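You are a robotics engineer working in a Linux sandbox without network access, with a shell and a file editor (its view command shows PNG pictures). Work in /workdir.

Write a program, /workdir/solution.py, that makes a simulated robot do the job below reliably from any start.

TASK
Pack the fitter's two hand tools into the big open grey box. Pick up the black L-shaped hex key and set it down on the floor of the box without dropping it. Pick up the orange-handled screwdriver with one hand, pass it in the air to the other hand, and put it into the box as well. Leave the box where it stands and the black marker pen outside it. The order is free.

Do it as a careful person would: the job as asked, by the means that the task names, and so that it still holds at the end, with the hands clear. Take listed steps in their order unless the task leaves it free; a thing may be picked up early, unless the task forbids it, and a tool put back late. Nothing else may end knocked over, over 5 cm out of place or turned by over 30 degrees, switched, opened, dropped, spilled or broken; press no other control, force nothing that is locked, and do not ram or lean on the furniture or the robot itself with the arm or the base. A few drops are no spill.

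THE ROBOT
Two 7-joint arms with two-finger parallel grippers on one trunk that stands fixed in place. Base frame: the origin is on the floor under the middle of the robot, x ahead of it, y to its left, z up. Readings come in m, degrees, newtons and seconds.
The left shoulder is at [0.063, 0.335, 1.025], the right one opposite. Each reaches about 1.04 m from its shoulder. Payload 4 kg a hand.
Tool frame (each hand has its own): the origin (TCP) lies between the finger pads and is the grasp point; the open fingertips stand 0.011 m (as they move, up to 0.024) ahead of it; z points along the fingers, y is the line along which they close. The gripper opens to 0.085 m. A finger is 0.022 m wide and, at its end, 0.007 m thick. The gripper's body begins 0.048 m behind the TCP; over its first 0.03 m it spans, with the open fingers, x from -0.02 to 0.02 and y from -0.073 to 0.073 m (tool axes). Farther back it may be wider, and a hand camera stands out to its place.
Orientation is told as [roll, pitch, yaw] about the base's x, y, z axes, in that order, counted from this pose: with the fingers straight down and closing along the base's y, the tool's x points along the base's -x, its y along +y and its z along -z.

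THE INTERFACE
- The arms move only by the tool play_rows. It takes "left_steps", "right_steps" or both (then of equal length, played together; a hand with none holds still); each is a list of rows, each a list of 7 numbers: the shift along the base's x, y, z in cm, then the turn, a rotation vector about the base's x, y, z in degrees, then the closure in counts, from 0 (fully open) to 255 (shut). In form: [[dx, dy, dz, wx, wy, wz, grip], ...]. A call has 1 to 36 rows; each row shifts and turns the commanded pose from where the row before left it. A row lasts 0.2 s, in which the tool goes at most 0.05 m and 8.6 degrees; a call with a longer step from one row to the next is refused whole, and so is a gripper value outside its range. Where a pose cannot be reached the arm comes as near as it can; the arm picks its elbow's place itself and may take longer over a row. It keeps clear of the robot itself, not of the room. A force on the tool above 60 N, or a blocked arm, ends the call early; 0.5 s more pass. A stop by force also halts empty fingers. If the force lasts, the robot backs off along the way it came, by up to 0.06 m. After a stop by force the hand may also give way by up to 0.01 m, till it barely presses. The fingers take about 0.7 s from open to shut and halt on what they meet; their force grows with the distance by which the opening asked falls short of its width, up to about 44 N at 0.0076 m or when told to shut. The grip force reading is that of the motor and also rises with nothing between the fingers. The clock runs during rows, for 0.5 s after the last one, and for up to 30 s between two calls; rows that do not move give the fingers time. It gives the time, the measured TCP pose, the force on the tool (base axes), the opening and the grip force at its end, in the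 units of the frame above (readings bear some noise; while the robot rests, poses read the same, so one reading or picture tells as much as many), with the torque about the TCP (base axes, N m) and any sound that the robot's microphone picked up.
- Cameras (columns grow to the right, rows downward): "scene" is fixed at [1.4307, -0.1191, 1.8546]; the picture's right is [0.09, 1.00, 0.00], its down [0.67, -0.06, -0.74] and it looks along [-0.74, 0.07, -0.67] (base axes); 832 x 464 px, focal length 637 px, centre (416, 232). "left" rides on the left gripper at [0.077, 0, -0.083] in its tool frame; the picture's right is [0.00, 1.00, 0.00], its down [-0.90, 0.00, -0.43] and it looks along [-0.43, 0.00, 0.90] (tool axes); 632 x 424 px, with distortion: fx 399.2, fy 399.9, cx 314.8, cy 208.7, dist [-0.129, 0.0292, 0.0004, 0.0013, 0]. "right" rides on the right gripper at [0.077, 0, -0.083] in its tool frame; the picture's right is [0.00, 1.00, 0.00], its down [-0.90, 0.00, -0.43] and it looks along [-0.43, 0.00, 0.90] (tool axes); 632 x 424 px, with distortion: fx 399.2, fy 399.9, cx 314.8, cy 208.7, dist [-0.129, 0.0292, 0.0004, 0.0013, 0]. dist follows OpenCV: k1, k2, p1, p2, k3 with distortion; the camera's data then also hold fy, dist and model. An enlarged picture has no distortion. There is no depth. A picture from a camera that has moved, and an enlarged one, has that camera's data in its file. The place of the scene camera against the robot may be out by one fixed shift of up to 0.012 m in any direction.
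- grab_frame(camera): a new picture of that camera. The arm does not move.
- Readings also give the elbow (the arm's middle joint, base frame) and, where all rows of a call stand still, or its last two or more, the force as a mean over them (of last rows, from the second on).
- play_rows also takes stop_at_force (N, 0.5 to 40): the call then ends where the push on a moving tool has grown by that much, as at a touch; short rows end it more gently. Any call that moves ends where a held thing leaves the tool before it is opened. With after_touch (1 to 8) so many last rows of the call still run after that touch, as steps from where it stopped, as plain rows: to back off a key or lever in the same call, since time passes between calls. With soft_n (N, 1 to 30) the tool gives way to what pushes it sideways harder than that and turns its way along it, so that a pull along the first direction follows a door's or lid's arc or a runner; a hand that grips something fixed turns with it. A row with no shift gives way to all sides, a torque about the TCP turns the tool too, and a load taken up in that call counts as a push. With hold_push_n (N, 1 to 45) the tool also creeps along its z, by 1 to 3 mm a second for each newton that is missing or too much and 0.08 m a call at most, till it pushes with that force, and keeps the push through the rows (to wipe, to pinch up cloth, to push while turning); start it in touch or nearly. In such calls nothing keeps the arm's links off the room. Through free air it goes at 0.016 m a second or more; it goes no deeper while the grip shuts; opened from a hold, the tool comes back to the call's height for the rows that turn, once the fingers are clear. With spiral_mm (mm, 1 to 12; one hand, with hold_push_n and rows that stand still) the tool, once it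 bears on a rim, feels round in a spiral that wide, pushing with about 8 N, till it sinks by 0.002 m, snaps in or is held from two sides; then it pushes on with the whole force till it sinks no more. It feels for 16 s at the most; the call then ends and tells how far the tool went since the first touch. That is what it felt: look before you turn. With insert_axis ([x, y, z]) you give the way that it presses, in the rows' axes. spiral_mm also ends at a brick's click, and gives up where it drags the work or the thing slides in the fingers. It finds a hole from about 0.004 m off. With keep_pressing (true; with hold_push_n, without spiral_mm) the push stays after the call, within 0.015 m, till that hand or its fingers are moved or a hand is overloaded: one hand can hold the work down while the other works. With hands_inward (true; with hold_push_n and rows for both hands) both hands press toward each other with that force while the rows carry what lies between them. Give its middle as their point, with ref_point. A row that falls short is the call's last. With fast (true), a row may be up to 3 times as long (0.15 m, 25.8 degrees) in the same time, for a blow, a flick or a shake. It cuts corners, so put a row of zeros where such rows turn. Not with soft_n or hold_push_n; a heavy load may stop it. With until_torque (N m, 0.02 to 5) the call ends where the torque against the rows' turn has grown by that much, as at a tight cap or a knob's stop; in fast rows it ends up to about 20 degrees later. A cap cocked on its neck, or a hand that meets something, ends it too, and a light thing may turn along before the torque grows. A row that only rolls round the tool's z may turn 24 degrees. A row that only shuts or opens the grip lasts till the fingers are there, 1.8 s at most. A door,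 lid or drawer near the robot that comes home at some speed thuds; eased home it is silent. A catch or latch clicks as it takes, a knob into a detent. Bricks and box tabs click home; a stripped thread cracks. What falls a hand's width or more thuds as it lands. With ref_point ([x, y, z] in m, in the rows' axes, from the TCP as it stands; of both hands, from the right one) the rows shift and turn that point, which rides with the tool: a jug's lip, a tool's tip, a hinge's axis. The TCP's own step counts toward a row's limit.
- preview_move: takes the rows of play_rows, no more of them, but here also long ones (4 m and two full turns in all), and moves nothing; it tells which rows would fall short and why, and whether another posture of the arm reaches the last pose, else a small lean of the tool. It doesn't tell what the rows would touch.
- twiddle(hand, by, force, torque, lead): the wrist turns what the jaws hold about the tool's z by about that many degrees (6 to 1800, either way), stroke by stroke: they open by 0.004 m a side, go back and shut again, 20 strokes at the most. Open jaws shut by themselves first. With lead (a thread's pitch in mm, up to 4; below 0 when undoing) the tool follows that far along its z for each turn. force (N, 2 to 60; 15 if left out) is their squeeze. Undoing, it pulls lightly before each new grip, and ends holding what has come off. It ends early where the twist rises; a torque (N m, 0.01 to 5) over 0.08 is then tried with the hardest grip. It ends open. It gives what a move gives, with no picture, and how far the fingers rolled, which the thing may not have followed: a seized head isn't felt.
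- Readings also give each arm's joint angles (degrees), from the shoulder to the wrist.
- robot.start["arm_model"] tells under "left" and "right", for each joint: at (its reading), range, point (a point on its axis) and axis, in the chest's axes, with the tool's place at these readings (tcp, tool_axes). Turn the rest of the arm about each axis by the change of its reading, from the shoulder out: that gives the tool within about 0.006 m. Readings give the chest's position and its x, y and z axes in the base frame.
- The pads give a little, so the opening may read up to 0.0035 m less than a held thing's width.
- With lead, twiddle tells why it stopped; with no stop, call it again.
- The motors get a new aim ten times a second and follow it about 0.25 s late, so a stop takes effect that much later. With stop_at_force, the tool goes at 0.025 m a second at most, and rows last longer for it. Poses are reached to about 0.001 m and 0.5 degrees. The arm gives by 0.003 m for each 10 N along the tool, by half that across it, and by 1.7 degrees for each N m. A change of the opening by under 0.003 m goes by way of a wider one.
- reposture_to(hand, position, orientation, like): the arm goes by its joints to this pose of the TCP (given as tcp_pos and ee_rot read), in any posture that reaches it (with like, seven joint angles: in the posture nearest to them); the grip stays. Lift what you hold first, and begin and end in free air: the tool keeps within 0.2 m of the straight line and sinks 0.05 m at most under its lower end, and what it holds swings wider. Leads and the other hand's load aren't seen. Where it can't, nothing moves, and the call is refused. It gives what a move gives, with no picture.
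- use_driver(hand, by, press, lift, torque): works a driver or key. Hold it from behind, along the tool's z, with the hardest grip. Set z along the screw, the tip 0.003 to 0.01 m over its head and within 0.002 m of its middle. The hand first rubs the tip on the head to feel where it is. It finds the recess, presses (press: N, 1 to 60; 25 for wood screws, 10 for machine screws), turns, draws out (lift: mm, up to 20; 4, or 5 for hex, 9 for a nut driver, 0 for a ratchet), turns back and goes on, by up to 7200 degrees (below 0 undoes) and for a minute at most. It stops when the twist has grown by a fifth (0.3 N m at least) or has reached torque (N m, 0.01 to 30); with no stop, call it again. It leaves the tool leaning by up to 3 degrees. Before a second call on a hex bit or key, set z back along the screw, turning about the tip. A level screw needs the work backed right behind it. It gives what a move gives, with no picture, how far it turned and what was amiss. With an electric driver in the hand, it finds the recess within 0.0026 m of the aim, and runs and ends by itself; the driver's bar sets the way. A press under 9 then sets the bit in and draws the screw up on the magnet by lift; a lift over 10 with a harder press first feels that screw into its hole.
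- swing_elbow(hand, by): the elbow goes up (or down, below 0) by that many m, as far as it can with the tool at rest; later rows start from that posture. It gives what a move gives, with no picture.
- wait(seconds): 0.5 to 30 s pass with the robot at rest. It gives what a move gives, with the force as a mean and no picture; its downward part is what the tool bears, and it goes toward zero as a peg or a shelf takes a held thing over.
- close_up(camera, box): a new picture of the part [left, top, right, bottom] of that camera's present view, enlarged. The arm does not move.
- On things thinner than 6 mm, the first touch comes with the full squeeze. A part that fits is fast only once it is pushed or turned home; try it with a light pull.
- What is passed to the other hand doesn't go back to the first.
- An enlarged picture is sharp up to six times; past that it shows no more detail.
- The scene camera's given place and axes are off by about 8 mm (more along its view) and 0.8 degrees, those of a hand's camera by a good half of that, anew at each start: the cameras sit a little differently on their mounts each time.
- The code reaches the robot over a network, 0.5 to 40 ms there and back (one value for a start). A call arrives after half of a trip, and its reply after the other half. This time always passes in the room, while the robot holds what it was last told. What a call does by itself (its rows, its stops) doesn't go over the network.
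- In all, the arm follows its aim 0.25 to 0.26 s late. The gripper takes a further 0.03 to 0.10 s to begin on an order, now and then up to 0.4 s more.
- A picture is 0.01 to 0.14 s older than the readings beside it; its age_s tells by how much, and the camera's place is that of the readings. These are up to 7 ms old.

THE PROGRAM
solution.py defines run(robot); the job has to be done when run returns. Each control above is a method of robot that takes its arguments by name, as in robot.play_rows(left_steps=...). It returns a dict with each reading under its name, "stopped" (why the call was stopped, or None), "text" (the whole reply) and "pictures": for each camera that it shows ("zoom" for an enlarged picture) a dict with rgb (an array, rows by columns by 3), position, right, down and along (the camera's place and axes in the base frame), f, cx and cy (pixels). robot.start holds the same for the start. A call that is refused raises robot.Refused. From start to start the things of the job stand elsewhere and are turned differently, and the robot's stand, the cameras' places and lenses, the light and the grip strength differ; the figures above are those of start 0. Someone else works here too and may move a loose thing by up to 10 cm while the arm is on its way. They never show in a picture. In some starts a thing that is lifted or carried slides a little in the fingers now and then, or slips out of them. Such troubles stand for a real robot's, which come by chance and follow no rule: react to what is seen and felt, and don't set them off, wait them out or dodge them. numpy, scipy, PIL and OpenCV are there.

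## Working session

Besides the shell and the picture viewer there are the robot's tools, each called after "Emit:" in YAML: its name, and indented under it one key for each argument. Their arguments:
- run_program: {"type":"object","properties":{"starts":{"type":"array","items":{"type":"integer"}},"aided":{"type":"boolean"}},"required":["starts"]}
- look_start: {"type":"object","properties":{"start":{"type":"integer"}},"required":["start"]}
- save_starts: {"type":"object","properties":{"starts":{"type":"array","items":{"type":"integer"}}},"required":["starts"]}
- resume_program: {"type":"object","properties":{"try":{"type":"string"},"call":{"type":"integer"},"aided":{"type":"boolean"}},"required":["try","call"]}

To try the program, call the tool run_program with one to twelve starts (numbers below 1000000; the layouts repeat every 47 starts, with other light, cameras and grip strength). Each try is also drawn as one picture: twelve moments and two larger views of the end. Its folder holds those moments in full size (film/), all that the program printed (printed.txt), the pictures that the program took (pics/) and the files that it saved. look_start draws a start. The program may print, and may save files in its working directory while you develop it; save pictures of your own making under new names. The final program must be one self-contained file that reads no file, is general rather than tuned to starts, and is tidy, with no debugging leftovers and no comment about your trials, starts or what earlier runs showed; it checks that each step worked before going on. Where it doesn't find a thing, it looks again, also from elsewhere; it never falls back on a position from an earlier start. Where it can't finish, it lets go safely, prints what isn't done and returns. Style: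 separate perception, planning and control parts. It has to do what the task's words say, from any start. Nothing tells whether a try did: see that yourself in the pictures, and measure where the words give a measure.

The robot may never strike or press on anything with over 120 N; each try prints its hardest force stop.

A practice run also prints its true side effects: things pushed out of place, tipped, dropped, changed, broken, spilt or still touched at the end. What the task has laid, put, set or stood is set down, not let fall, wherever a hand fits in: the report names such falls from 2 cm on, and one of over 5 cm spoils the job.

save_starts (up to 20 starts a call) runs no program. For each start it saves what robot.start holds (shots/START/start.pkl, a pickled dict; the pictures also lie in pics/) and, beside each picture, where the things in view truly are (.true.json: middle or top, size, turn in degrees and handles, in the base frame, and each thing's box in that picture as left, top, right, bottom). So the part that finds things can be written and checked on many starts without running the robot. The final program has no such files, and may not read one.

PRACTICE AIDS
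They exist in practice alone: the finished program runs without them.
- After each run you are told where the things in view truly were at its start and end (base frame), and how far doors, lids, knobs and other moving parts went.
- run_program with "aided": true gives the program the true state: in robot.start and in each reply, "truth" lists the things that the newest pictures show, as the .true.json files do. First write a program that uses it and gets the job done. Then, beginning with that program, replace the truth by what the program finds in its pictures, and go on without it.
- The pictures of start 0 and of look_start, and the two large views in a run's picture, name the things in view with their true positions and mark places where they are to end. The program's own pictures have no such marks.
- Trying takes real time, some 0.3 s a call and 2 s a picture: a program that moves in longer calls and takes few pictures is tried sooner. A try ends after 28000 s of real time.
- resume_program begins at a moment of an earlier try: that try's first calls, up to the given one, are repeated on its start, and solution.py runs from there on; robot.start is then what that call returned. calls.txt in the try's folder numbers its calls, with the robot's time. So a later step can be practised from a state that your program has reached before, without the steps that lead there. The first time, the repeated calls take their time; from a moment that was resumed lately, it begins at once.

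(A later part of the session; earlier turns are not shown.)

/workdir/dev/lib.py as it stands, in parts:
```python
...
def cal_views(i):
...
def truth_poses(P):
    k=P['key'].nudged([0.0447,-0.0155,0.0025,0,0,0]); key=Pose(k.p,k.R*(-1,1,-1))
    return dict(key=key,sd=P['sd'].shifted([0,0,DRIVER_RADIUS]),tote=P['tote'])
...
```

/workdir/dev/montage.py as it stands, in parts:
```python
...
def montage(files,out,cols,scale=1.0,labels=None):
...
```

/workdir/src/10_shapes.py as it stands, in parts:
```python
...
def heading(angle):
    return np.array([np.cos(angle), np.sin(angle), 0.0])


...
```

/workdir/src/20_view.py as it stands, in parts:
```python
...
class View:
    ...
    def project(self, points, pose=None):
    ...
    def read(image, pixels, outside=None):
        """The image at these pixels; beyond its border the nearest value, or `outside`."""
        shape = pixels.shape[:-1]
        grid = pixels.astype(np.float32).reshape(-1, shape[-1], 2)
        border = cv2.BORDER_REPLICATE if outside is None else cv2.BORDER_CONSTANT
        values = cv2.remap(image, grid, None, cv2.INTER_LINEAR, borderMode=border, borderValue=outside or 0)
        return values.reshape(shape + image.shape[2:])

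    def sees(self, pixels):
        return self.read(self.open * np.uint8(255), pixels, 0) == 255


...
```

```bash
cd /workdir; cat src/20_view.py src/22_find.py
```

```text
# =====================================================================================
# Perception
# =====================================================================================

class View:
    """One picture with its camera; `mount` corrects the camera's given place and axes."""

    def __init__(self, picture, camera, mount=np.zeros(6), tool=None, gap=FULL_GAP):
        self.picture, self.camera, self.tool, self.gap = picture, camera, tool, gap
        self.rgb = np.asarray(picture["rgb"], np.float32)
        self.grey = self.rgb.mean(axis=2)
        axes = Rotation.from_matrix(np.transpose([picture[k] for k in ("right", "down", "along")]))
        self.given = Pose(np.asarray(picture["position"], float), axes.as_matrix())
        self.focal = np.array([picture["f"], picture.get("fy") or picture["f"]])
        self.centre = np.array([picture["cx"], picture["cy"]])
        self.dist = np.zeros(5) if picture.get("dist") is None else np.asarray(picture["dist"], float)
        self.set_mount(mount)

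    def set_mount(self, mount):
        self.pose = self.given.nudged(mount)
        self.open = np.ones(self.grey.shape, np.uint8)
        if self.tool is not None:
            for block in hand_blocks(self.gap)[:-4]:
                self.hide(self.tool.out(block_corners(block)))

    def hide(self, points, border=9):
        """Marks the part of the picture that the hull of these points covers as not to be used."""
        local = self.pose.into(points)
        if local[:, 2].min() > 0.005:
            hull = cv2.convexHull(np.round(self.project(points)).astype(np.int32))
            cv2.fillConvexPoly(self.open, hull, 0)
            cv2.polylines(self.open, [hull], True, 0, border)

    def project(self, points, pose=None):
        local = (pose or self.pose).into(points)
        x, y = np.moveaxis(local[..., :2] / np.maximum(local[..., 2:], 1e-4), -1, 0)
        k1, k2, p1, p2, k3 = self.dist
        x, y = np.clip(x, -4, 4), np.clip(y, -4, 4)
        r2 = np.minimum(x * x + y * y, 1.6)
        radial = 1 + r2 * (k1 + r2 * (k2 + r2 * k3))
        bent = np.stack([x * radial + 2 * p1 * x * y + p2 * (r2 + 2 * x * x),
                         y * radial + 2 * p2 * x * y + p1 * (r2 + 2 * y * y)], -1)
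        return np.where(local[..., 2:] > 1e-4, bent * self.focal + self.centre, -1e4)

    def rays(self, pixels):
        flat = ((np.asarray(pixels, float) - self.centre) / self.focal).reshape(-1, 1, 2)
        straight = cv2.undistortPoints(flat, np.eye(3), self.dist)[:, 0]
        return unit(np.c_[straight, np.ones(len(straight))]) @ self.pose.R.T

    def on_plane(self, pixels, point, normal=UP):
        rays = self.rays(pixels)
        return self.pose.p + rays * ((point - self.pose.p) @ normal / (rays @ normal))[:, None]

    @staticmethod
    def read(image, pixels, outside=None):
        """The image at these pixels; beyond its border the nearest value, or `outside`."""
        shape = pixels.shape[:-1]
        grid = pixels.astype(np.float32).reshape(-1, shape[-1], 2)
        border = cv2.BORDER_REPLICATE if outside is None else cv2.BORDER_CONSTANT
        values = cv2.remap(image, grid, None, cv2.INTER_LINEAR, borderMode=border, borderValue=outside or 0)
        return values.reshape(shape + image.shape[2:])

    def sees(self, pixels):
        return self.read(self.open * np.uint8(255), pixels, 0) == 255


class Grid:
    """A level raster over the bench; rows run along x and columns along y."""

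    def __init__(self, low, high, step):
        self.low, self.step = np.asarray(low, float)[:2], step
        self.shape = tuple(np.ceil((np.asarray(high)[:2] - self.low) / step).astype(int) + 1)

    def points(self, z):
        xy = np.moveaxis(np.indices(self.shape), 0, -1) * self.step + self.low
        return np.dstack([xy, np.full(self.shape, z)])

    def place(self, cell):
        return self.low + np.asarray(cell) * self.step

    def cell(self, xy):
        return (np.asarray(xy)[..., :2] - self.low) / self.step


def find_edges(view, image, pixels, normals, signs, reach):
    """Searches along each normal for the strongest step in brightness.

    A sign of 1 asks for a step up, -1 for a step down and 0 for either.
    Returns the pixels of the steps and their strengths, which are zero where none is seen.
    """
    steps = np.arange(-reach, reach + 0.01, 0.25)
    lines = pixels[:, None] + steps[:, None] * normals[:, None]
    slope = ndimage.gaussian_filter1d(view.read(image, lines), 3.0, axis=1, order=1, mode="nearest") * 4
    slope = np.where(signs[:, None] == 0, np.abs(slope), slope * signs[:, None])
    best = np.argmax(slope * (1 - 0.5 * (steps / reach) ** 2), axis=1)
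    rows = np.arange(len(pixels))
    for _ in range(4):
        around = np.clip(best[:, None] + [-1, 0, 1], 0, len(steps) - 1)
        best = around[rows, np.argmax(slope[rows[:, None], around], axis=1)]
    found = lines[rows, best]
    inside = np.all((found > 2) & (found < np.array(image.shape[::-1]) - 3), axis=1)
    return found, slope[rows, best] * (inside & (best > 0) & (best < len(steps) - 1))


def outline_normals(view, points, tangents, outward, pose=None):
    """The pixels of points on an outline and the unit normals there, pointing outward."""
    pixels = view.project(points, pose)
    along = unit(view.project(points + 1e-4 * tangents, pose) - pixels + 1e-9)
    normals = np.c_[along[:, 1], -along[:, 0]]
    side = np.sum(normals * (view.project(points + 1e-4 * outward, pose) - pixels), axis=1)
    return pixels, normals * np.where(side < 0, -1, 1)[:, None]


def pad_outline(gap):
    """The edges of the two pads that the hand's camera sees against the background."""
    corner = np.array([0, gap / 2, tip_reach(gap)])
    edges = [((0.007, -0.00049, 0), (-0.006, -0.00042, 0), (0, -1, 0), 12),
             ((-0.011, 0.00009, -0.005), (-0.011, 0.00009, -0.028), (0, -1, 0), 16),
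             ((0.010, 0.0015, -0.0008), (0.010, 0.0055, -0.0008), (0, 0, 1), 10),
             ((0.011, 0.0066, -0.004), (0.011, 0.0066, -0.007), (0, 1, 0), 4)]
    rows = [np.array([corner + point, unit(np.subtract(b, a)), outward]) * (1, side, 1)
            for a, b, outward, count in edges for point in np.linspace(a, b, count) for side in (-1, 1)]
    return np.swapaxes(rows, 0, 1)


def calibrate_mount(views):
    """Finds how a hand's camera really sits, from where its open fingers appear in its pictures.

    The brightest value of each pixel over the views leaves the dark fingers on a light ground.
    Returns the correction of the camera's pose, or None if the fingers' edges aren't clear.
    """
    view = views[0]
    image = np.max([v.grey for v in views], axis=0)
    points, tangents, outward = pad_outline(view.gap)
    points, tangents, outward = view.tool.out(points), tangents @ view.tool.R.T, outward @ view.tool.R.T
    spread = np.array([0.003, 0.003, 0.006, 0.005, 0.005, 0.005])

    pixels, normals = outline_normals(view, points, tangents, outward, view.given)
    trials = np.arange(-0.012, 0.0121, 0.0008)
    shifts = np.array(list(product(trials, trials, np.arange(-0.02, 0.0201, 0.002))))
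    moved = view.project(points - (shifts @ view.given.R.T)[:, None], view.given)
    outer, inner = (view.read(image, moved + 3 * side * normals) for side in (1, -1))
    mount = np.r_[shifts[np.argmax(np.mean((outer - inner) / (outer + inner + 10), axis=1))], 0, 0, 0]
    for reach in (7, 4, 3):
        pixels, normals = outline_normals(view, points, tangents, outward, view.given.nudged(mount))
        found, strength = find_edges(view, image, pixels, normals, np.ones(len(pixels)), reach)
        clear = strength > 4

        def misfit(scaled):
            off = view.project(points, view.given.nudged(scaled * spread)) - found
            return np.r_[np.sum(off * normals, axis=1) * clear, scaled]

        fit = optimize.least_squares(misfit, mount / spread, loss="soft_l1")
        mount = fit.x * spread
    agree = clear & (np.abs(fit.fun[:-6]) < 1.0)
    return mount if agree.mean() > 0.6 else None


WORK_LOW, WORK_HIGH = (0.25, -0.85), (1.25, 0.65)  # the part of the bench that the arms can reach


@dataclass
class Sighting:
    pose: Pose
    score: float


def best_of(sightings, least=0.0):
    return max((s for s in sightings if s and s.score > least), key=lambda s: s.score, default=None)


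def search_grid(near, step, radius):
    if near is None:
        return Grid(WORK_LOW, WORK_HIGH, step)
    return Grid(near[:2] - radius, near[:2] + radius, step)


def best_placements(grid, anchors, stations, count):
    """Tries a flat pattern at each anchor cell and at all turns; returns the best distinct ones.

    `stations` lists (map, points): the pattern scores the maps' values at its points.
    """
    cells = np.argwhere(anchors)
    if not len(cells):
        return []
    cells = cells[::1 + len(cells) // 12000]
    yaws = np.radians(np.arange(0, 360, 3))
    scores = np.zeros((len(yaws), len(cells)), np.float32)
    border = 60
    for values, points in stations:
        padded = np.pad(values.astype(np.float32), border)
        flat, stride = padded.ravel(), np.array([padded.shape[1], 1])
        base = (cells + border) @ stride
        for row, yaw in zip(scores, yaws):
            for offset in np.round(points @ turn(yaw * UP)[:2, :2].T / grid.step).astype(int) @ stride:
                row += flat[base + offset]
    top, turns, found = scores.max(axis=0), scores.argmax(axis=0), []
    while len(found) < count and top.max() > 0:
        best = np.argmax(top)
        found.append((*grid.place(cells[best]), yaws[turns[best]]))
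        top[np.linalg.norm(cells - cells[best], axis=1) * grid.step < 0.015] = 0
    return found


# ---------------------------------------------------------------- the hex key

def key_stations():
    """Points on the key's middle line, each followed by four points of the ground around it."""
    aside = (0, 0.0065, -0.0065, 0.012, -0.012)
    rows = [[(x, d) for d in aside] for x in np.linspace(0.018, KEY_LONG - 0.005, 10)]
    rows += [[(d, y) for d in aside] for y in np.linspace(0.016, KEY_SHORT - 0.004, 4)]
    rows += [[(0.0022 + d, 0.0022 + d) for d in (0, 0.007, -0.005, 0.011, -0.009)],
             [(KEY_LONG + d, 0) for d in (-0.002, 0.003, 0.004, 0.006, 0.010)],
             [(0, KEY_SHORT + d) for d in (-0.002, 0.003, 0.004, 0.006, 0.010)]]
    return np.pad(np.array(rows), ((0, 0), (0, 0), (0, 1)))


KEY_STATIONS = key_stations()
KEY_CROSS = np.array([[0, 1, 0]] * 10 + [[1, 0, 0]] * 4 + [[0.7, 0.7, 0], [0, 1, 0], [1, 0, 0]]) * 0.0015


def fit_key(view, pose):
    """Slides and turns the key on the ground till its middle line is darkest, and scores it.

    A station counts if it is dark and the ground beside it is as light as elsewhere round the key.
    """
    def posed(v):
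        return pose.nudged([v[0], v[1], 0, 0, 0, v[2] / 0.05])

    line = KEY_STATIONS[:, 0]
    points = np.stack([line, line + KEY_CROSS, line - KEY_CROSS, KEY_STATIONS[:, 1], KEY_STATIONS[:, 2]], 1)

    def misfit(v):
        pixels = view.project(posed(v).out(points))
        grey = view.read(view.grey, pixels) + 8
        contrast = 1 - grey[:, :3].mean(axis=1) / grey[:, 3:].min(axis=1)
        return -np.sum(np.maximum(contrast, 0) * view.sees(pixels).all(axis=1))

    options = dict(initial_simplex=np.r_[np.zeros((1, 3)), 0.002 * np.eye(3)], xatol=1e-4, fatol=1e-2)
    pose = posed(optimize.minimize(misfit, np.zeros(3), method="Nelder-Mead", options=options).x)
    pixels = view.project(pose.out(KEY_STATIONS))
    grey = view.read(view.grey, pixels) + 8
    grey /= np.percentile(grey[:, 1:], 65)
    bare = np.clip((0.42 - np.abs(np.log(grey[:, 1:])).max(axis=1)) / 0.15, 0, 1)
    marks = np.clip((0.92 - grey[:, 0]) / 0.25, 0, 1) * bare * view.sees(pixels).all(axis=1)
    return Sighting(pose, 0.5 * marks[:10].mean() + 0.35 * marks[10:14].mean() + 0.15 * marks[14:].mean())


def find_key(view, ground, near=None):
    """Looks for a thin dark L that lies on the ground of that height."""
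    z = ground + KEY_RADIUS
    grid = search_grid(near, 0.002, 0.2)
    pixels = view.project(grid.points(z))
    grey, seen = view.read(view.grey, pixels) + 8, view.sees(pixels)
    around = cv2.morphologyEx(grey, cv2.MORPH_CLOSE, cv2.getStructuringElement(cv2.MORPH_ELLIPSE, (7, 7)))
    thin = np.minimum(1 - grey / around, 0.4) * seen
    busy = np.minimum(1 - grey / cv2.dilate(grey, np.ones((15, 15))), 0.4)
    fits = []
    for side in (1, -1):
        stations = KEY_STATIONS[..., :2] * (1, side)
        pattern = [(thin, stations[:, 0]), (-0.35 * busy, stations[:, 3:].reshape(-1, 2))]
        for x, y, yaw in best_placements(grid, thin > 0.08, pattern, 5):
            fits.append(fit_key(view, Pose(np.array([x, y, z]), turn(yaw * UP) * (1, side, side))))
    return best_of(fits, KEY_MIN)


KEY_MIN = 0.0

# ---------------------------------------------------------------- the screwdriver


def orange_map(view):
    """From 0 to 1, how nearly each pixel has the handle's orange."""
    rgb = cv2.GaussianBlur(view.rgb, (0, 0), 0.6)
    plain = rgb[(np.ptp(rgb, axis=2) < 0.25 * view.grey) & (view.grey > 70) & (rgb.max(axis=2) < 250)]
    if len(plain) > 1000:
        cast = np.median(plain / plain.mean(axis=1, keepdims=True), axis=0)
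        rgb = rgb / cast
    red, green, blue = np.moveaxis(rgb, 2, 0)
    warm = (red - blue) / (red + 12)
    hue = (green - blue) / np.maximum(red - blue, 1)
    return (np.clip((warm - 0.2) / 0.2, 0, 1) * np.clip((hue - 0.08) / 0.1, 0, 1)
            * np.clip((0.64 - hue) / 0.1, 0, 1)).astype(np.float32)


def driver_rings(pose):
    angles = np.linspace(0, 2 * np.pi, 20, endpoint=False)
    x, radius = DRIVER_PROFILE.T[..., None]
    return pose.out(np.stack([x + 0 * angles, radius * np.cos(angles), radius * np.sin(angles)], -1))


def draw_orange(view, pose, corner, shape):
    """The orange of the handle as the camera would see it, in a window of the picture."""
    fine = 3
    rings = driver_rings(pose)[:-1]
    pixels = np.round(((view.project(rings) - corner + 0.5) * fine - 0.5) * 16).astype(np.int32)
    middles = (DRIVER_PROFILE[:-2, 0] + DRIVER_PROFILE[1:-1, 0]) / 2
    canvas = np.zeros((shape[0] * fine, shape[1] * fine), np.uint8)
    for part in np.argsort(-np.abs(middles - pose.into(view.pose.p)[0])):
        shade = 0 if DRIVER_DARK[0] < middles[part] < DRIVER_DARK[1] else 255
        cv2.fillConvexPoly(canvas, cv2.convexHull(pixels[part:part + 2].reshape(-1, 2)), shade, cv2.LINE_8, 4)
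    return cv2.resize(canvas, shape[::-1], interpolation=cv2.INTER_AREA) / np.float32(255)


def fit_driver(views, pose, moves, spread=0.03):
    """Moves the screwdriver till its orange parts match the views.

    Each row of `moves` is a unit of one way in which it may move: a shift and a rotation vector,
    about the handle's middle and in the base's axes. The score is the overlap that is reached.
    """
    middle = pose.out([-0.05, 0, 0])

    def posed(v):
        shift, rotvec = np.split(v @ moves, 2)
        return Pose(middle + shift + turn(rotvec) @ (pose.p - middle), turn(rotvec) @ pose.R)

    windows = []
    for view in views:
        outline = view.project(driver_rings(pose)[:-1]).reshape(-1, 2)
        scale = view.focal[0] / np.linalg.norm(middle - view.pose.p)
        low = np.maximum(outline.min(axis=0) - 0.025 * scale, 0).astype(int)
        high = np.minimum(outline.max(axis=0) + 0.025 * scale, view.grey.shape[::-1]).astype(int)
        if np.all(high - low > 8):
            part = np.s_[low[1]:high[1], low[0]:high[0]]
            windows.append((view, low, orange_map(view)[part] * view.open[part], view.open[part], scale))
    if not windows:
        return Sighting(pose, 0.0)

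    def drawn(v):
        return [draw_orange(view, posed(v), low, seen.shape) * open_ for view, low, seen, open_, _ in windows]

    def misfit(v, blur):
        parts = [v / spread]
        for image, (_, _, seen, _, scale) in zip(drawn(v), windows):
            coarse = cv2.resize(image - seen, None, fx=700 / max(scale, 700), fy=700 / max(scale, 700),
                                interpolation=cv2.INTER_AREA)
            parts.append(cv2.GaussianBlur(coarse, (0, 0), blur * min(scale, 700)).ravel())
        return np.concatenate(parts)

    v = np.zeros(len(moves))
    for blur in (0.006, 0.006, 0.006, 0.003, 0.003, 0.0012, 0.0012, 0.0012):
        slopes = [(misfit(v + step, blur) - misfit(v - step, blur)) / blur for step in np.eye(len(v)) * blur / 2]
        v -= np.clip(np.linalg.lstsq(np.transpose(slopes), misfit(v, blur), rcond=None)[0], -2 * blur, 2 * blur)
    both = either = 0
    for image, (_, _, seen, _, scale) in zip(drawn(v), windows):
        close = cv2.dilate(image, np.ones((int(0.012 * scale) | 1,) * 2)) > 0.5
        both += np.minimum(image, seen).sum() / scale ** 2
        either += np.maximum(image, seen * close).sum() / scale ** 2
    return Sighting(posed(v), both / max(either, 5e-4))


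def plane_moves(normal, first):
    """Two shifts in a plane and the turn about its normal."""
    none = np.zeros(3)
    return np.array([np.r_[first, none], np.r_[np.cross(normal, first), none], np.r_[none, normal / 0.04]])


def find_driver(view, ground, near=None):
    """Looks for a handle with two orange ends and a black grip on the ground of that height."""
    z = ground + DRIVER_RADIUS
    grid = search_grid(near, 0.003, 0.25)
    pixels = view.project(grid.points(z))
    seen = view.sees(pixels)
    orange, grey = view.read(orange_map(view), pixels) * seen, view.read(view.grey, pixels)
    if not np.any(orange > 0.5):
        return None
    dark = np.clip(2.5 - 2.5 * grey / np.percentile(grey[seen], 80), 0, 1) * (1 - orange) * seen
    neck = np.array(list(product((-0.008, 0, 0.008), (-0.007, 0.007))))
    cap = np.array([(-0.083, -0.010), (-0.083, 0.010), (-0.085, -0.004), (-0.085, 0.004), (-0.079, 0.012), (-0.079, -0.012)])
    grip = np.array(list(product((-0.02, -0.042, -0.066), (-0.007, 0.007))))
    pattern = [(orange, np.r_[neck, cap]), (dark - orange, grip)]
    fits = []
    for x, y, yaw in best_placements(grid, orange > 0.5, pattern, 4):
        start = Pose.flat(x, y, z, yaw).nudged([0.012, 0, 0, 0, 0, 0])
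        fit = fit_driver([view], start, plane_moves(UP, heading(yaw)))
        marks = [view.read(values, grid.cell(fit.pose.out(np.c_[points + (-0.012, 0), np.zeros(6)]))[:, ::-1], 0).mean()
                 for values, points in ((orange, neck), (orange, cap), (dark, grip))]
        fit.score *= min(1, 2 * min(marks))
        fits.append(fit)
    return best_of(fits, DRIVER_MIN)


DRIVER_MIN = 0.0

# ---------------------------------------------------------------- the box


def rim_outline():
    """Points, tangents, outward directions and brightness steps of the rim's straight edges."""
    rows = []
    for (half, sign), axis, side in product(((BOX_RIM_OUT - 0.001, 0), (BOX_RIM_IN, 1)), (0, 1), (1, -1)):
        outward, tangent = side * np.eye(3)[axis], np.eye(3)[1 - axis]
        length = BOX_RIM_OUT[1 - axis] - 0.03
        for s in np.arange(-length, length + 0.001, 0.01):
            rows.append(np.r_[outward * half[axis] + s * tangent + BOX_HEIGHT * UP, tangent, outward, sign])
    rows = np.array(rows)
    return rows[:, :3], rows[:, 3:6], rows[:, 6:9], rows[:, 9]


def rim_places(views, count=4):
    """The likeliest poses of the box: where straight edges at the rim's height form its outline."""
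    grid = Grid(np.subtract(WORK_LOW, 0.1), np.add(WORK_HIGH, 0.1), 0.005)
    fine = Grid(grid.low, grid.place(np.array(grid.shape) - 0.5), grid.step / 2)
    slopes = []
    for view in views:
        pixels = view.project(fine.points(BOX_RIM_Z))
        grey = cv2.GaussianBlur(np.log(view.read(view.grey, pixels) + 15), (0, 0), 0.8)
        seen = cv2.erode(view.sees(pixels).astype(np.uint8), np.ones((5, 5)))
        slopes.append(np.array(np.gradient(grey)) * seen)
    points, _, outward, signs = rim_outline()
    border, found = 54, []
    total = np.zeros((90,) + grid.shape, np.float32)
    for scores, yaw in zip(total, np.radians(np.arange(0, 180, 2))):
        R = turn(yaw * UP)
        cells = np.round(points @ R.T / grid.step).astype(int)[:, :2] + border
        for axis in (0, 1):
            edges = 0
            for slope in slopes:
                across, along = np.tensordot(R[:2, [axis, 1 - axis]].T, slope, 1)
                edge = np.clip((np.abs(across) - 2.5 * np.abs(along)) / 0.015, 0, 1).astype(np.float32)
                edges = edges + np.array([cv2.dilate(edge * (side * across > 0), np.ones((2, 2)))[::2, ::2]
                                          for side in (1, -1)])[:, :grid.shape[0], :grid.shape[1]]
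            up, down = np.pad(edges, ((0, 0), (border, border), (border, border)))
            either = 0.5 * (up + down)
            for (i, j), side, sign in list(zip(cells, outward[:, axis], signs))[::2]:
                if side:
                    scores += (either if sign == 0 else up if side > 0 else down)[i:i + grid.shape[0], j:j + grid.shape[1]]
    for _ in range(count):
        k, i, j = np.unravel_index(np.argmax(total), total.shape)
        found.append(Pose.flat(*grid.place((i, j)), BENCH_Z, np.radians(2 * k)))
        total[np.arange(k - 4, k + 5) % 90, max(i - 3, 0):i + 4, max(j - 3, 0):j + 4] = 0
    return found


def fit_box(views, pose):
    """Fits the box to the rim's edges in the views.

    The score is the share of the visible rim that agrees; it is zero if too little of the rim
    agrees to fix the box in both directions.
    """
    points, tangents, outward, signs = rim_outline()
    v = np.array([*pose.p[:2], pose.yaw])
    for reach in (0.010, 0.006, 0.004):
        pose, matches = Pose.flat(v[0], v[1], BENCH_Z, v[2]), []
        for view in views:
            pixels, normals = outline_normals(view, pose.out(points), tangents @ pose.R.T, outward @ pose.R.T)
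            scale = view.focal[0] / np.linalg.norm(pose.p + BOX_HEIGHT * UP - view.pose.p)
            found, strength = find_edges(view, np.log(view.grey + 15), pixels, normals, signs,
                                         max(2.0, np.round(reach * scale)))
            seen = view.sees(pixels)
            matches.append((view, found, normals / scale, seen, seen & (strength > 0.008)))

        def misfit(v):
            at = Pose.flat(v[0], v[1], BENCH_Z, v[2]).out(points)
            return np.concatenate([np.sum((view.project(at) - found) * normals, axis=1) * clear
                                   for view, found, normals, _, clear in matches])

        fit = optimize.least_squares(misfit, v, loss="cauchy", f_scale=0.0015, x_scale=(1, 1, 5))
        v = fit.x
    seen, clear = (np.array([match[k] for match in matches]) for k in (3, 4))
    agree = clear & (np.abs(fit.fun).reshape(clear.shape) < 0.0025)
    fixed = all((agree.any(axis=0) & (outward[:, axis] != 0)).sum() >= 20 for axis in (0, 1))
    return Sighting(Pose.flat(v[0], v[1], BENCH_Z, v[2]), fixed * agree.sum() / max(seen.sum(), 1))


def find_box(views):
    return best_of((fit_box(views, pose) for pose in rim_places(views)), BOX_MIN)


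BOX_MIN = -1
```

```bash
cd /workdir; cat dev/lib.py dev/data.py dev/t_find.py dev/base.py dev/kin0.py dev/montage.py; cat solution.py
```

```text
import glob
exec(open('/workdir/dev/data.py').read())
for f in sorted(glob.glob('/workdir/src/*.py')): exec(compile(open(f).read(),f,'exec'))
np.set_printoptions(precision=3,suppress=True,linewidth=170)
def rpose(r,h): return Pose(np.array(r[h+'_tcp_pos']),Rotation.from_euler('xyz',r[h+'_ee_rot'],degrees=True).as_matrix()@TOOL_DOWN)
def mkview(r,cam,mount=np.zeros(6)):
    if cam=='scene': return View(r['pictures'][cam],cam)
    return View(r['pictures'][cam],cam,mount,rpose(r,cam),r[cam+'_finger_gap'])
import os
def cal_views(i):
    D,T=survey(i); f=f'/workdir/dev/mount{i}.pkl'
    ks={'right':('start','a','b','c','d'),'left':('start','tote')}
    if not os.path.exists(f): pickle.dump({h:calibrate_mount([mkview(D[k],h) for k in ks[h]]) for h in ks},open(f,'wb'))
    M=pickle.load(open(f,'rb'))
    V={h[0]+k:mkview(D[k],h,M[h]) for h in ks for k in ks[h]}
    V['scene0']=mkview(D['start'],'scene'); V['scene']=mkview(D['scene'],'scene')
    P={k:Pose.flat(*T[k]['centre'][:2],0.8,np.radians(T[k]['yaw'])) for k in T}
    return V,P
def truth_poses(P):
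    k=P['key'].nudged([0.0447,-0.0155,0.0025,0,0,0]); key=Pose(k.p,k.R*(-1,1,-1))
    return dict(key=key,sd=P['sd'].shifted([0,0,DRIVER_RADIUS]),tote=P['tote'])
def perr(s,t,sym=2*np.pi,at=(0,0,0)):
    if s is None: return 'none'
    d=(s.pose.out(at)-t.out(at))*1000; a=(s.pose.yaw-t.yaw+sym/2)%sym-sym/2
    if np.linalg.norm(d)>30 or abs(a)>.2: return 'WRONG(%.2f)'%s.score
    return '%.1f,%.1f,%.1f(%.2f)'%(d[0],d[1],np.degrees(a),s.score)
import pickle, glob, json, numpy as np, cv2, sys
sys.path.insert(0,'/workdir/dev')
from montage import montage
def survey(i):
    d=glob.glob(f'/workdir/runs/00[45]_start{i}')[0]
    log=pickle.load(open(d+'/log.pkl','rb'))
    D={t:r for t,r in log if t}
    T={t['name']:t for t in json.load(open(f'/workdir/shots/{i}/pics/000_scene.true.json'))['things']}
    return D,dict(key=T['hex key'],tote=T['grey tote'],sd=T['cross screwdriver'])
exec(open('/workdir/dev/lib.py').read())
import time
what=sys.argv[1]
for i in range(20):
    V,P=cal_views(i); T=truth_poses(P); t=time.time()
    if what=='key': o=[perr(find_key(V[k],.8),T['key'],at=(.04,0,0)) for k in ('rstart','ra','rb','rd','ltote','scene0')]
    if what=='sd': o=[perr(find_driver(V[k],.8),T['sd'],at=(-.05,0,0)) for k in ('rstart','ra','rb','rd','ltote','scene0')]
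    if what=='box': o=[perr(find_box([V[k] for k in ks]),T['tote'],np.pi) for ks in (('scene0',),('lstart','rstart'),('ltote',),('ltote','lstart','rd'))]
    print('%2d'%i,' '.join('%-21s'%x for x in o),round(time.time()-t,1))
import numpy as np, cv2, pickle, time, os, sys
from scipy.spatial.transform import Rotation as Rot
R0=np.diag([-1.,1,-1])
def rpy2R(r): return Rot.from_euler('xyz',r,degrees=True).as_matrix()@R0
def R2rpy(R): return Rot.from_matrix(R@R0).as_euler('xyz',degrees=True)
class B:
    def __init__(s,robot):
        s.r=robot; s.last=robot.start; s.grip={'left':0,'right':0}; s.log=[]
    def pose(s,h): return np.array(s.last[h+'_tcp_pos']),rpy2R(s.last[h+'_ee_rot'])
    def rows(s,h,p,R,step=0.04,ang=8):
        p0,Ra=s.pose(h); d=np.array(p)-p0; w=Rot.from_matrix(R@Ra.T).as_rotvec(degrees=True)
        n=int(max(1,np.ceil(np.linalg.norm(d)/step),np.ceil(np.linalg.norm(w)/ang)))
        return [list(map(float,[*(d*100/n),*(w/n),s.grip[h]]))]*n
    def go(s,h,p,R,step=0.04,ang=8,show=False,**k):
        rows=s.rows(h,p,R,step,ang)
        for i in range(0,len(rows),36):
            t=time.time()
            s.last=s.r.play_rows(**{h+'_steps':rows[i:i+36]},**k)
            if s.last['stopped']: break
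        pp,RR=s.pose(h)
        print('go',h,np.round(p,4),'err mm',np.round((pp-p)*1000,1),'deg',np.round(Rot.from_matrix(RR@R.T).magnitude()*57.3,2),s.last['stopped'],s.last[h+'_joint angles'],'t',s.last['t'],list(s.last.get('pictures',{})),round(time.time()-t,2))
        if show: print(s.last['text'])
        s.rec()
        return s.last
    def rec(s,tag=''):
        s.log.append((tag,{k:v for k,v in s.last.items()}))
    def setgrip(s,h,g):
        s.grip[h]=g; s.last=s.r.play_rows(**{h+'_steps':[[0,0,0,0,0,0,g]]}); s.rec()
        print('grip',h,g,s.last[h+'_finger_gap'],s.last[h+'_grip_force'],s.last['t'])
    def snap(s,cam,tag='',box=None):
        r=s.r.grab_frame(camera=cam) if box is None else s.r.close_up(camera=cam,box=[int(b) for b in box])
        rr=dict(s.last); rr.update(r); s.log.append((tag,rr)); return r
    def save(s,name='log.pkl'): pickle.dump(s.log,open(name,'wb'))
def proj(pic,P):
    d=np.atleast_2d(P)-pic['position']; x=d@pic['right']/(d@pic['along']); y=d@pic['down']/(d@pic['along'])
    if 'dist' in pic and pic['dist'] is not None:
        k1,k2,p1,p2,k3=pic['dist']; r2=x*x+y*y; g=1+k1*r2+k2*r2*r2+k3*r2**3
        x,y=x*g+2*p1*x*y+p2*(r2+2*x*x),y*g+p1*(r2+2*y*y)+2*p2*x*y
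    return np.c_[x*pic['f']+pic['cx'],y*pic.get('fy',pic['f'])+pic['cy']]
def axis_rot(axis, ang):
    K=np.array([[0,-axis[2],axis[1]],[axis[2],0,-axis[0]],[-axis[1],axis[0],0]])
    a=np.asarray(ang)[...,None,None]
    return np.eye(3)+np.sin(a)*K+(1-np.cos(a))*(K@K)
class Kin:
    def __init__(s,start,h):
        m=start['arm_model'][h]; c=np.array(start['chest position']); A=np.array(start['chest axes']).T
        s.q0=np.radians(m['at']); s.lim=np.radians(m['range']); s.pt=np.array(m['point'])@A.T+c
        s.ax=np.array(m['axis'])@A.T; s.ax/=np.linalg.norm(s.ax,axis=1)[:,None]
        s.tcp=A@np.array(m['tcp'])+c; s.R=A@np.array(m['tool_axes']).T
    def fk(s,q):
        q=np.atleast_2d(q); n=len(q); R=np.tile(np.eye(3),(n,1,1)); t=np.zeros((n,3)); P=[];X=[]
        for j in range(7):
            P.append(R@s.pt[j]+t); X.append(R@s.ax[j])
            R=R@axis_rot(s.ax[j],q[:,j]-s.q0[j]); t=P[-1]-R@s.pt[j]
        return R@s.tcp+t,R@s.R,np.stack(P,1),np.stack(X,1)
    def ik(s,p,R,q,it=60):
        q=np.array(q,float)[None]
        for i in range(it):
            pp,RR,P,X=s.fk(q)
            e=np.r_[p-pp[0],0.3*Rot.from_matrix(R@RR[0].T).as_rotvec()]
            J=np.r_[np.cross(X[0],pp[0]-P[0]).T,0.3*X[0].T]
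            Ji=J.T@np.linalg.inv(J@J.T+1e-4*np.eye(6))
            z=np.zeros(7); z[2]=-0.3*q[0,2]*(i<it-10)
            d=Ji@e+z-Ji@J@z; d*=min(1,0.3/np.abs(d).max()); q=np.clip(q+d,s.lim[:,0]+.02,s.lim[:,1]-.02)
        return q[0],np.linalg.norm(e)
def look_pose(cam,target,yaw):
    al=np.array(target,float)-cam; al/=np.linalg.norm(al)
    r=np.array([-np.sin(np.radians(yaw)),np.cos(np.radians(yaw)),0]); r-=al*(r@al); r/=np.linalg.norm(r); d=np.cross(al,r)
    C=np.array([[0,1,0],[-.9026,0,-.4305],[-.4305,0,.9026]]).T
    R=np.c_[r,d,al]@C.T
    return np.array(cam)-R@np.array([.077,0,-.083]),R
import sys, cv2, numpy as np
def montage(files,out,cols,scale=1.0,labels=None):
    ims=[cv2.imread(f) if isinstance(f,str) else f for f in files]
    ims=[cv2.resize(i,None,fx=scale,fy=scale,interpolation=cv2.INTER_AREA if scale<1 else cv2.INTER_CUBIC) for i in ims]
    h=max(i.shape[0] for i in ims); w=max(i.shape[1] for i in ims)
    rows=(len(ims)+cols-1)//cols
    M=np.zeros((rows*h,cols*w,3),np.uint8)
    for k,i in enumerate(ims):
        i=i.copy()
        if labels: cv2.putText(i,str(labels[k]),(5,20),0,0.7,(0,255,255),2)
        M[k//cols*h:k//cols*h+i.shape[0],k%cols*w:k%cols*w+i.shape[1]]=i
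    cv2.imwrite(out,M)
import numpy as np, cv2, pickle, time, os, sys
from scipy.spatial.transform import Rotation as Rot
R0=np.diag([-1.,1,-1])
def rpy2R(r): return Rot.from_euler('xyz',r,degrees=True).as_matrix()@R0
def R2rpy(R): return Rot.from_matrix(R@R0).as_euler('xyz',degrees=True)
class B:
    def __init__(s,robot):
        s.r=robot; s.last=robot.start; s.grip={'left':0,'right':0}; s.log=[]
    def pose(s,h): return np.array(s.last[h+'_tcp_pos']),rpy2R(s.last[h+'_ee_rot'])
    def rows(s,h,p,R,step=0.04,ang=8):
        p0,Ra=s.pose(h); d=np.array(p)-p0; w=Rot.from_matrix(R@Ra.T).as_rotvec(degrees=True)
        n=int(max(1,np.ceil(np.linalg.norm(d)/step),np.ceil(np.linalg.norm(w)/ang)))
        return [list(map(float,[*(d*100/n),*(w/n),s.grip[h]]))]*n
    def go(s,h,p,R,step=0.04,ang=8,show=False,**k):
        rows=s.rows(h,p,R,step,ang)
        for i in range(0,len(rows),36):
            t=time.time()
            s.last=s.r.play_rows(**{h+'_steps':rows[i:i+36]},**k)
            if s.last['stopped']: break
        pp,RR=s.pose(h)
        print('go',h,np.round(p,4),'err mm',np.round((pp-p)*1000,1),'deg',np.round(Rot.from_matrix(RR@R.T).magnitude()*57.3,2),s.last['stopped'],s.last[h+'_joint angles'],'t',s.last['t'],list(s.last.get('pictures',{})),round(time.time()-t,2))
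        if show: print(s.last['text'])
        s.rec()
        return s.last
    def rec(s,tag=''):
        s.log.append((tag,{k:v for k,v in s.last.items()}))
    def setgrip(s,h,g):
        s.grip[h]=g; s.last=s.r.play_rows(**{h+'_steps':[[0,0,0,0,0,0,g]]}); s.rec()
        print('grip',h,g,s.last[h+'_finger_gap'],s.last[h+'_grip_force'],s.last['t'])
    def snap(s,cam,tag='',box=None):
        r=s.r.grab_frame(camera=cam) if box is None else s.r.close_up(camera=cam,box=[int(b) for b in box])
        rr=dict(s.last); rr.update(r); s.log.append((tag,rr)); return r
    def save(s,name='log.pkl'): pickle.dump(s.log,open(name,'wb'))
def proj(pic,P):
    d=np.atleast_2d(P)-pic['position']; x=d@pic['right']/(d@pic['along']); y=d@pic['down']/(d@pic['along'])
    if 'dist' in pic and pic['dist'] is not None:
        k1,k2,p1,p2,k3=pic['dist']; r2=x*x+y*y; g=1+k1*r2+k2*r2*r2+k3*r2**3
        x,y=x*g+2*p1*x*y+p2*(r2+2*x*x),y*g+p1*(r2+2*y*y)+2*p2*x*y
    return np.c_[x*pic['f']+pic['cx'],y*pic.get('fy',pic['f'])+pic['cy']]
def axis_rot(axis, ang):
    K=np.array([[0,-axis[2],axis[1]],[axis[2],0,-axis[0]],[-axis[1],axis[0],0]])
    a=np.asarray(ang)[...,None,None]
    return np.eye(3)+np.sin(a)*K+(1-np.cos(a))*(K@K)
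class Kin:
    def __init__(s,start,h):
        m=start['arm_model'][h]; c=np.array(start['chest position']); A=np.array(start['chest axes']).T
        s.q0=np.radians(m['at']); s.lim=np.radians(m['range']); s.pt=np.array(m['point'])@A.T+c
        s.ax=np.array(m['axis'])@A.T; s.ax/=np.linalg.norm(s.ax,axis=1)[:,None]
        s.tcp=A@np.array(m['tcp'])+c; s.R=A@np.array(m['tool_axes']).T
    def fk(s,q):
        q=np.atleast_2d(q); n=len(q); R=np.tile(np.eye(3),(n,1,1)); t=np.zeros((n,3)); P=[];X=[]
        for j in range(7):
            P.append(R@s.pt[j]+t); X.append(R@s.ax[j])
            R=R@axis_rot(s.ax[j],q[:,j]-s.q0[j]); t=P[-1]-R@s.pt[j]
        return R@s.tcp+t,R@s.R,np.stack(P,1),np.stack(X,1)
    def ik(s,p,R,q,it=60):
        q=np.array(q,float)[None]
        for i in range(it):
            pp,RR,P,X=s.fk(q)
            e=np.r_[p-pp[0],0.3*Rot.from_matrix(R@RR[0].T).as_rotvec()]
            J=np.r_[np.cross(X[0],pp[0]-P[0]).T,0.3*X[0].T]
            Ji=J.T@np.linalg.inv(J@J.T+1e-4*np.eye(6))
            z=np.zeros(7); z[2]=-0.3*q[0,2]*(i<it-10)
            d=Ji@e+z-Ji@J@z; d*=min(1,0.3/np.abs(d).max()); q=np.clip(q+d,s.lim[:,0]+.02,s.lim[:,1]-.02)
        return q[0],np.linalg.norm(e)
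def look_pose(cam,target,yaw):
    al=np.array(target,float)-cam; al/=np.linalg.norm(al)
    r=np.array([-np.sin(np.radians(yaw)),np.cos(np.radians(yaw)),0]); r-=al*(r@al); r/=np.linalg.norm(r); d=np.cross(al,r)
    C=np.array([[0,1,0],[-.9026,0,-.4305],[-.4305,0,.9026]]).T
    R=np.c_[r,d,al]@C.T
    return np.array(cam)-R@np.array([.077,0,-.083]),R
def run(robot):
    import builtins; f=open("out.txt","w"); globals()["print"]=lambda *a: builtins.print(*a,file=f,flush=True)
    b=B(robot); K={h:Kin(robot.start,h) for h in ('left','right')}
    def rep(h,p,R,q7=None):
        q=np.radians(b.last[h+'_joint angles'])
        if q7 is not None: q[6]=np.radians(q7); q[:6]=np.radians([20,25,0,60,0,70])
        q,e=K[h].ik(np.array(p),R,q); t=b.last['t']; w=time.time()
        try:
            b.last=robot.reposture_to(hand=h,position=list(map(float,p)),orientation=list(map(float,R2rpy(R))),like=list(map(float,np.degrees(q))))
        except robot.Refused as ex:
            print('refused',ex,np.degrees(q).round(1),e); return
    b.log.append(('start',robot.start))
    tote=np.array([t for t in robot.start['truth'] if 'tote' in t['name']][0]['centre'])
    rep('left',*look_pose([min(tote[0],0.72),tote[1]+0.03,1.36],[tote[0],tote[1],0.9],180),q7=-30); b.snap('left','tote')
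    rep('right',*look_pose([0.56,-0.27,1.22],[0.56,-0.27,0.8],-180),q7=-20); b.snap('right','a')
    for tag,c in (('b',[0.68,-0.42,1.2]),('c',[0.78,-0.28,1.2]),('d',[0.68,-0.14,1.2])):
        b.go('right',*look_pose(c,[c[0]-0.03,c[1],0.8],-180)); b.snap('right',tag)
    b.snap('scene','scene')
    b.save()
```

```bash
cd /workdir; cat > dev/v2.py <<'E'
exec(open('/workdir/dev/lib.py').read())
ids=[int(a) for a in sys.argv[2:]]
ims=[];lab=[]
for i in ids:
    V,P=cal_views(i)
    for k in sys.argv[1].split(','):
        ims.append(V[k].rgb.astype(np.uint8)[...,::-1]); lab.append(f'{i}{k}')
montage(ims,'dev/a.png',3,1.0,lab)
E
python dev/v2.py ra 0 1 3 7 14 16
```

```text
(no output)
```

View /workdir/dev/a.png

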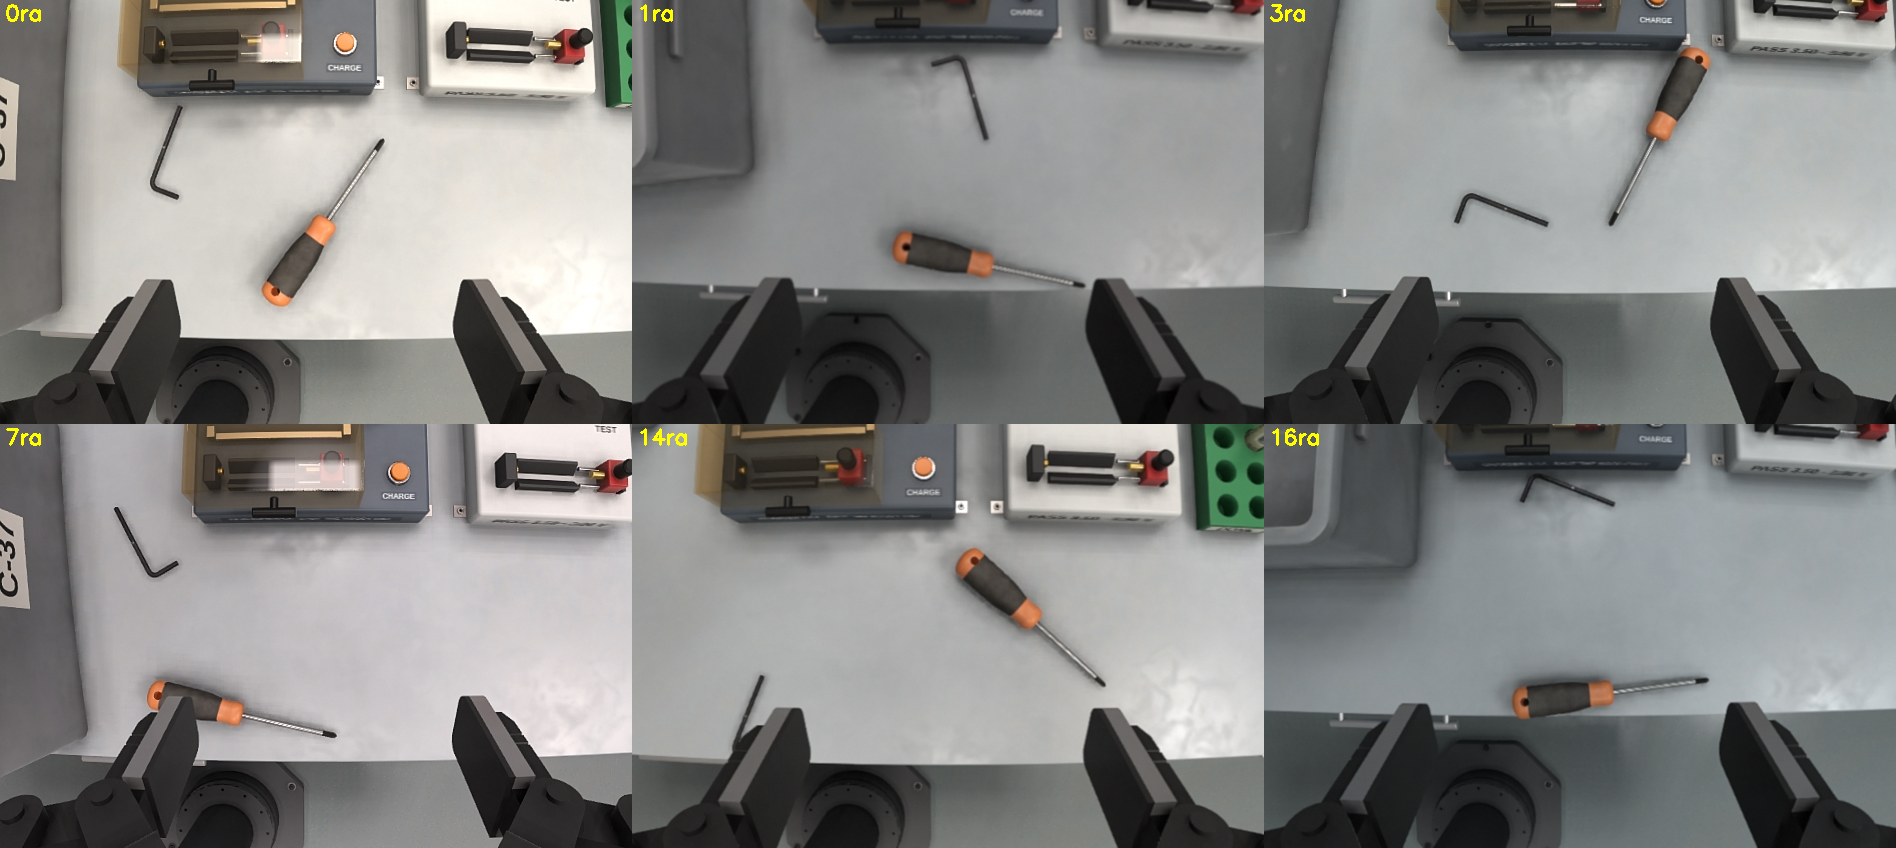

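View /workdir/start0/pics/000_scene.png

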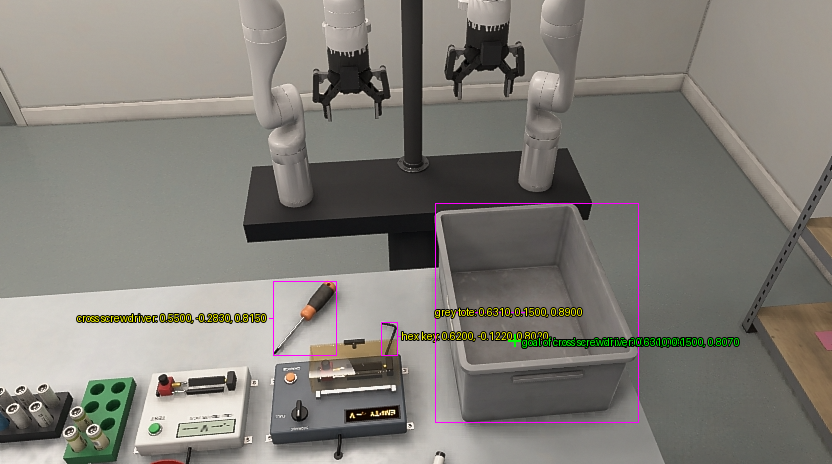

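```bash
cd /workdir; cat > dev/t_seg.py <<'E'
exec(open('/workdir/dev/lib.py').read())
def disc(d): return cv2.getStructuringElement(cv2.MORPH_ELLIPSE,(d,d))
def bench_mask(view, seeds):
    logs = cv2.GaussianBlur(np.log(view.rgb + 15), (0, 0), 1.2)
    grey = logs.mean(axis=2)
    slope = np.hypot(*np.gradient(grey))
    px = view.project(seeds); px = px[view.sees(px)]
    if len(px)<10: return np.zeros(grey.shape,bool), slope
    ref = np.median(view.read(logs, px), axis=0)
    off = logs - ref
    tint = np.linalg.norm(off - off.mean(axis=2, keepdims=True), axis=2)
    plain = (slope < 0.012) & (tint < 0.07) & (off.mean(axis=2) > -0.5) & (view.open > 0)
    core = cv2.morphologyEx(plain.astype(np.uint8), cv2.MORPH_OPEN, disc(9))
    n, labels = cv2.connectedComponents(core, connectivity=4)
    hits = labels[tuple(np.round(px[:, ::-1]).astype(int).T)]
    counts = np.bincount(hits, minlength=n); counts[0]=0
    return (labels == np.argmax(counts)) & (core>0), slope
ims=[];lab=[]
for i in map(int,sys.argv[2:]):
    V,P=cal_views(i); T=truth_poses(P)
    seeds=np.concatenate([T[k].p*(1,1,0)+(0,0,.8)+r*np.array([heading(a) for a in np.arange(0,6.28,.2)]) for k in ('key','sd') for r in (.03,.05,.07)])
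    for k in sys.argv[1].split(','):
        m,s=bench_mask(V[k],seeds)
        im=V[k].rgb.copy(); im[m]*=(.6,1,.6)
        ims.append(im.astype(np.uint8)[...,::-1]); lab.append(f'{i}{k}')
montage(ims,'dev/a.png',4,.75,lab)
E
python dev/t_seg.py ra,rb,rc,rd 0 1 3 16
```

```text
(no output)
```

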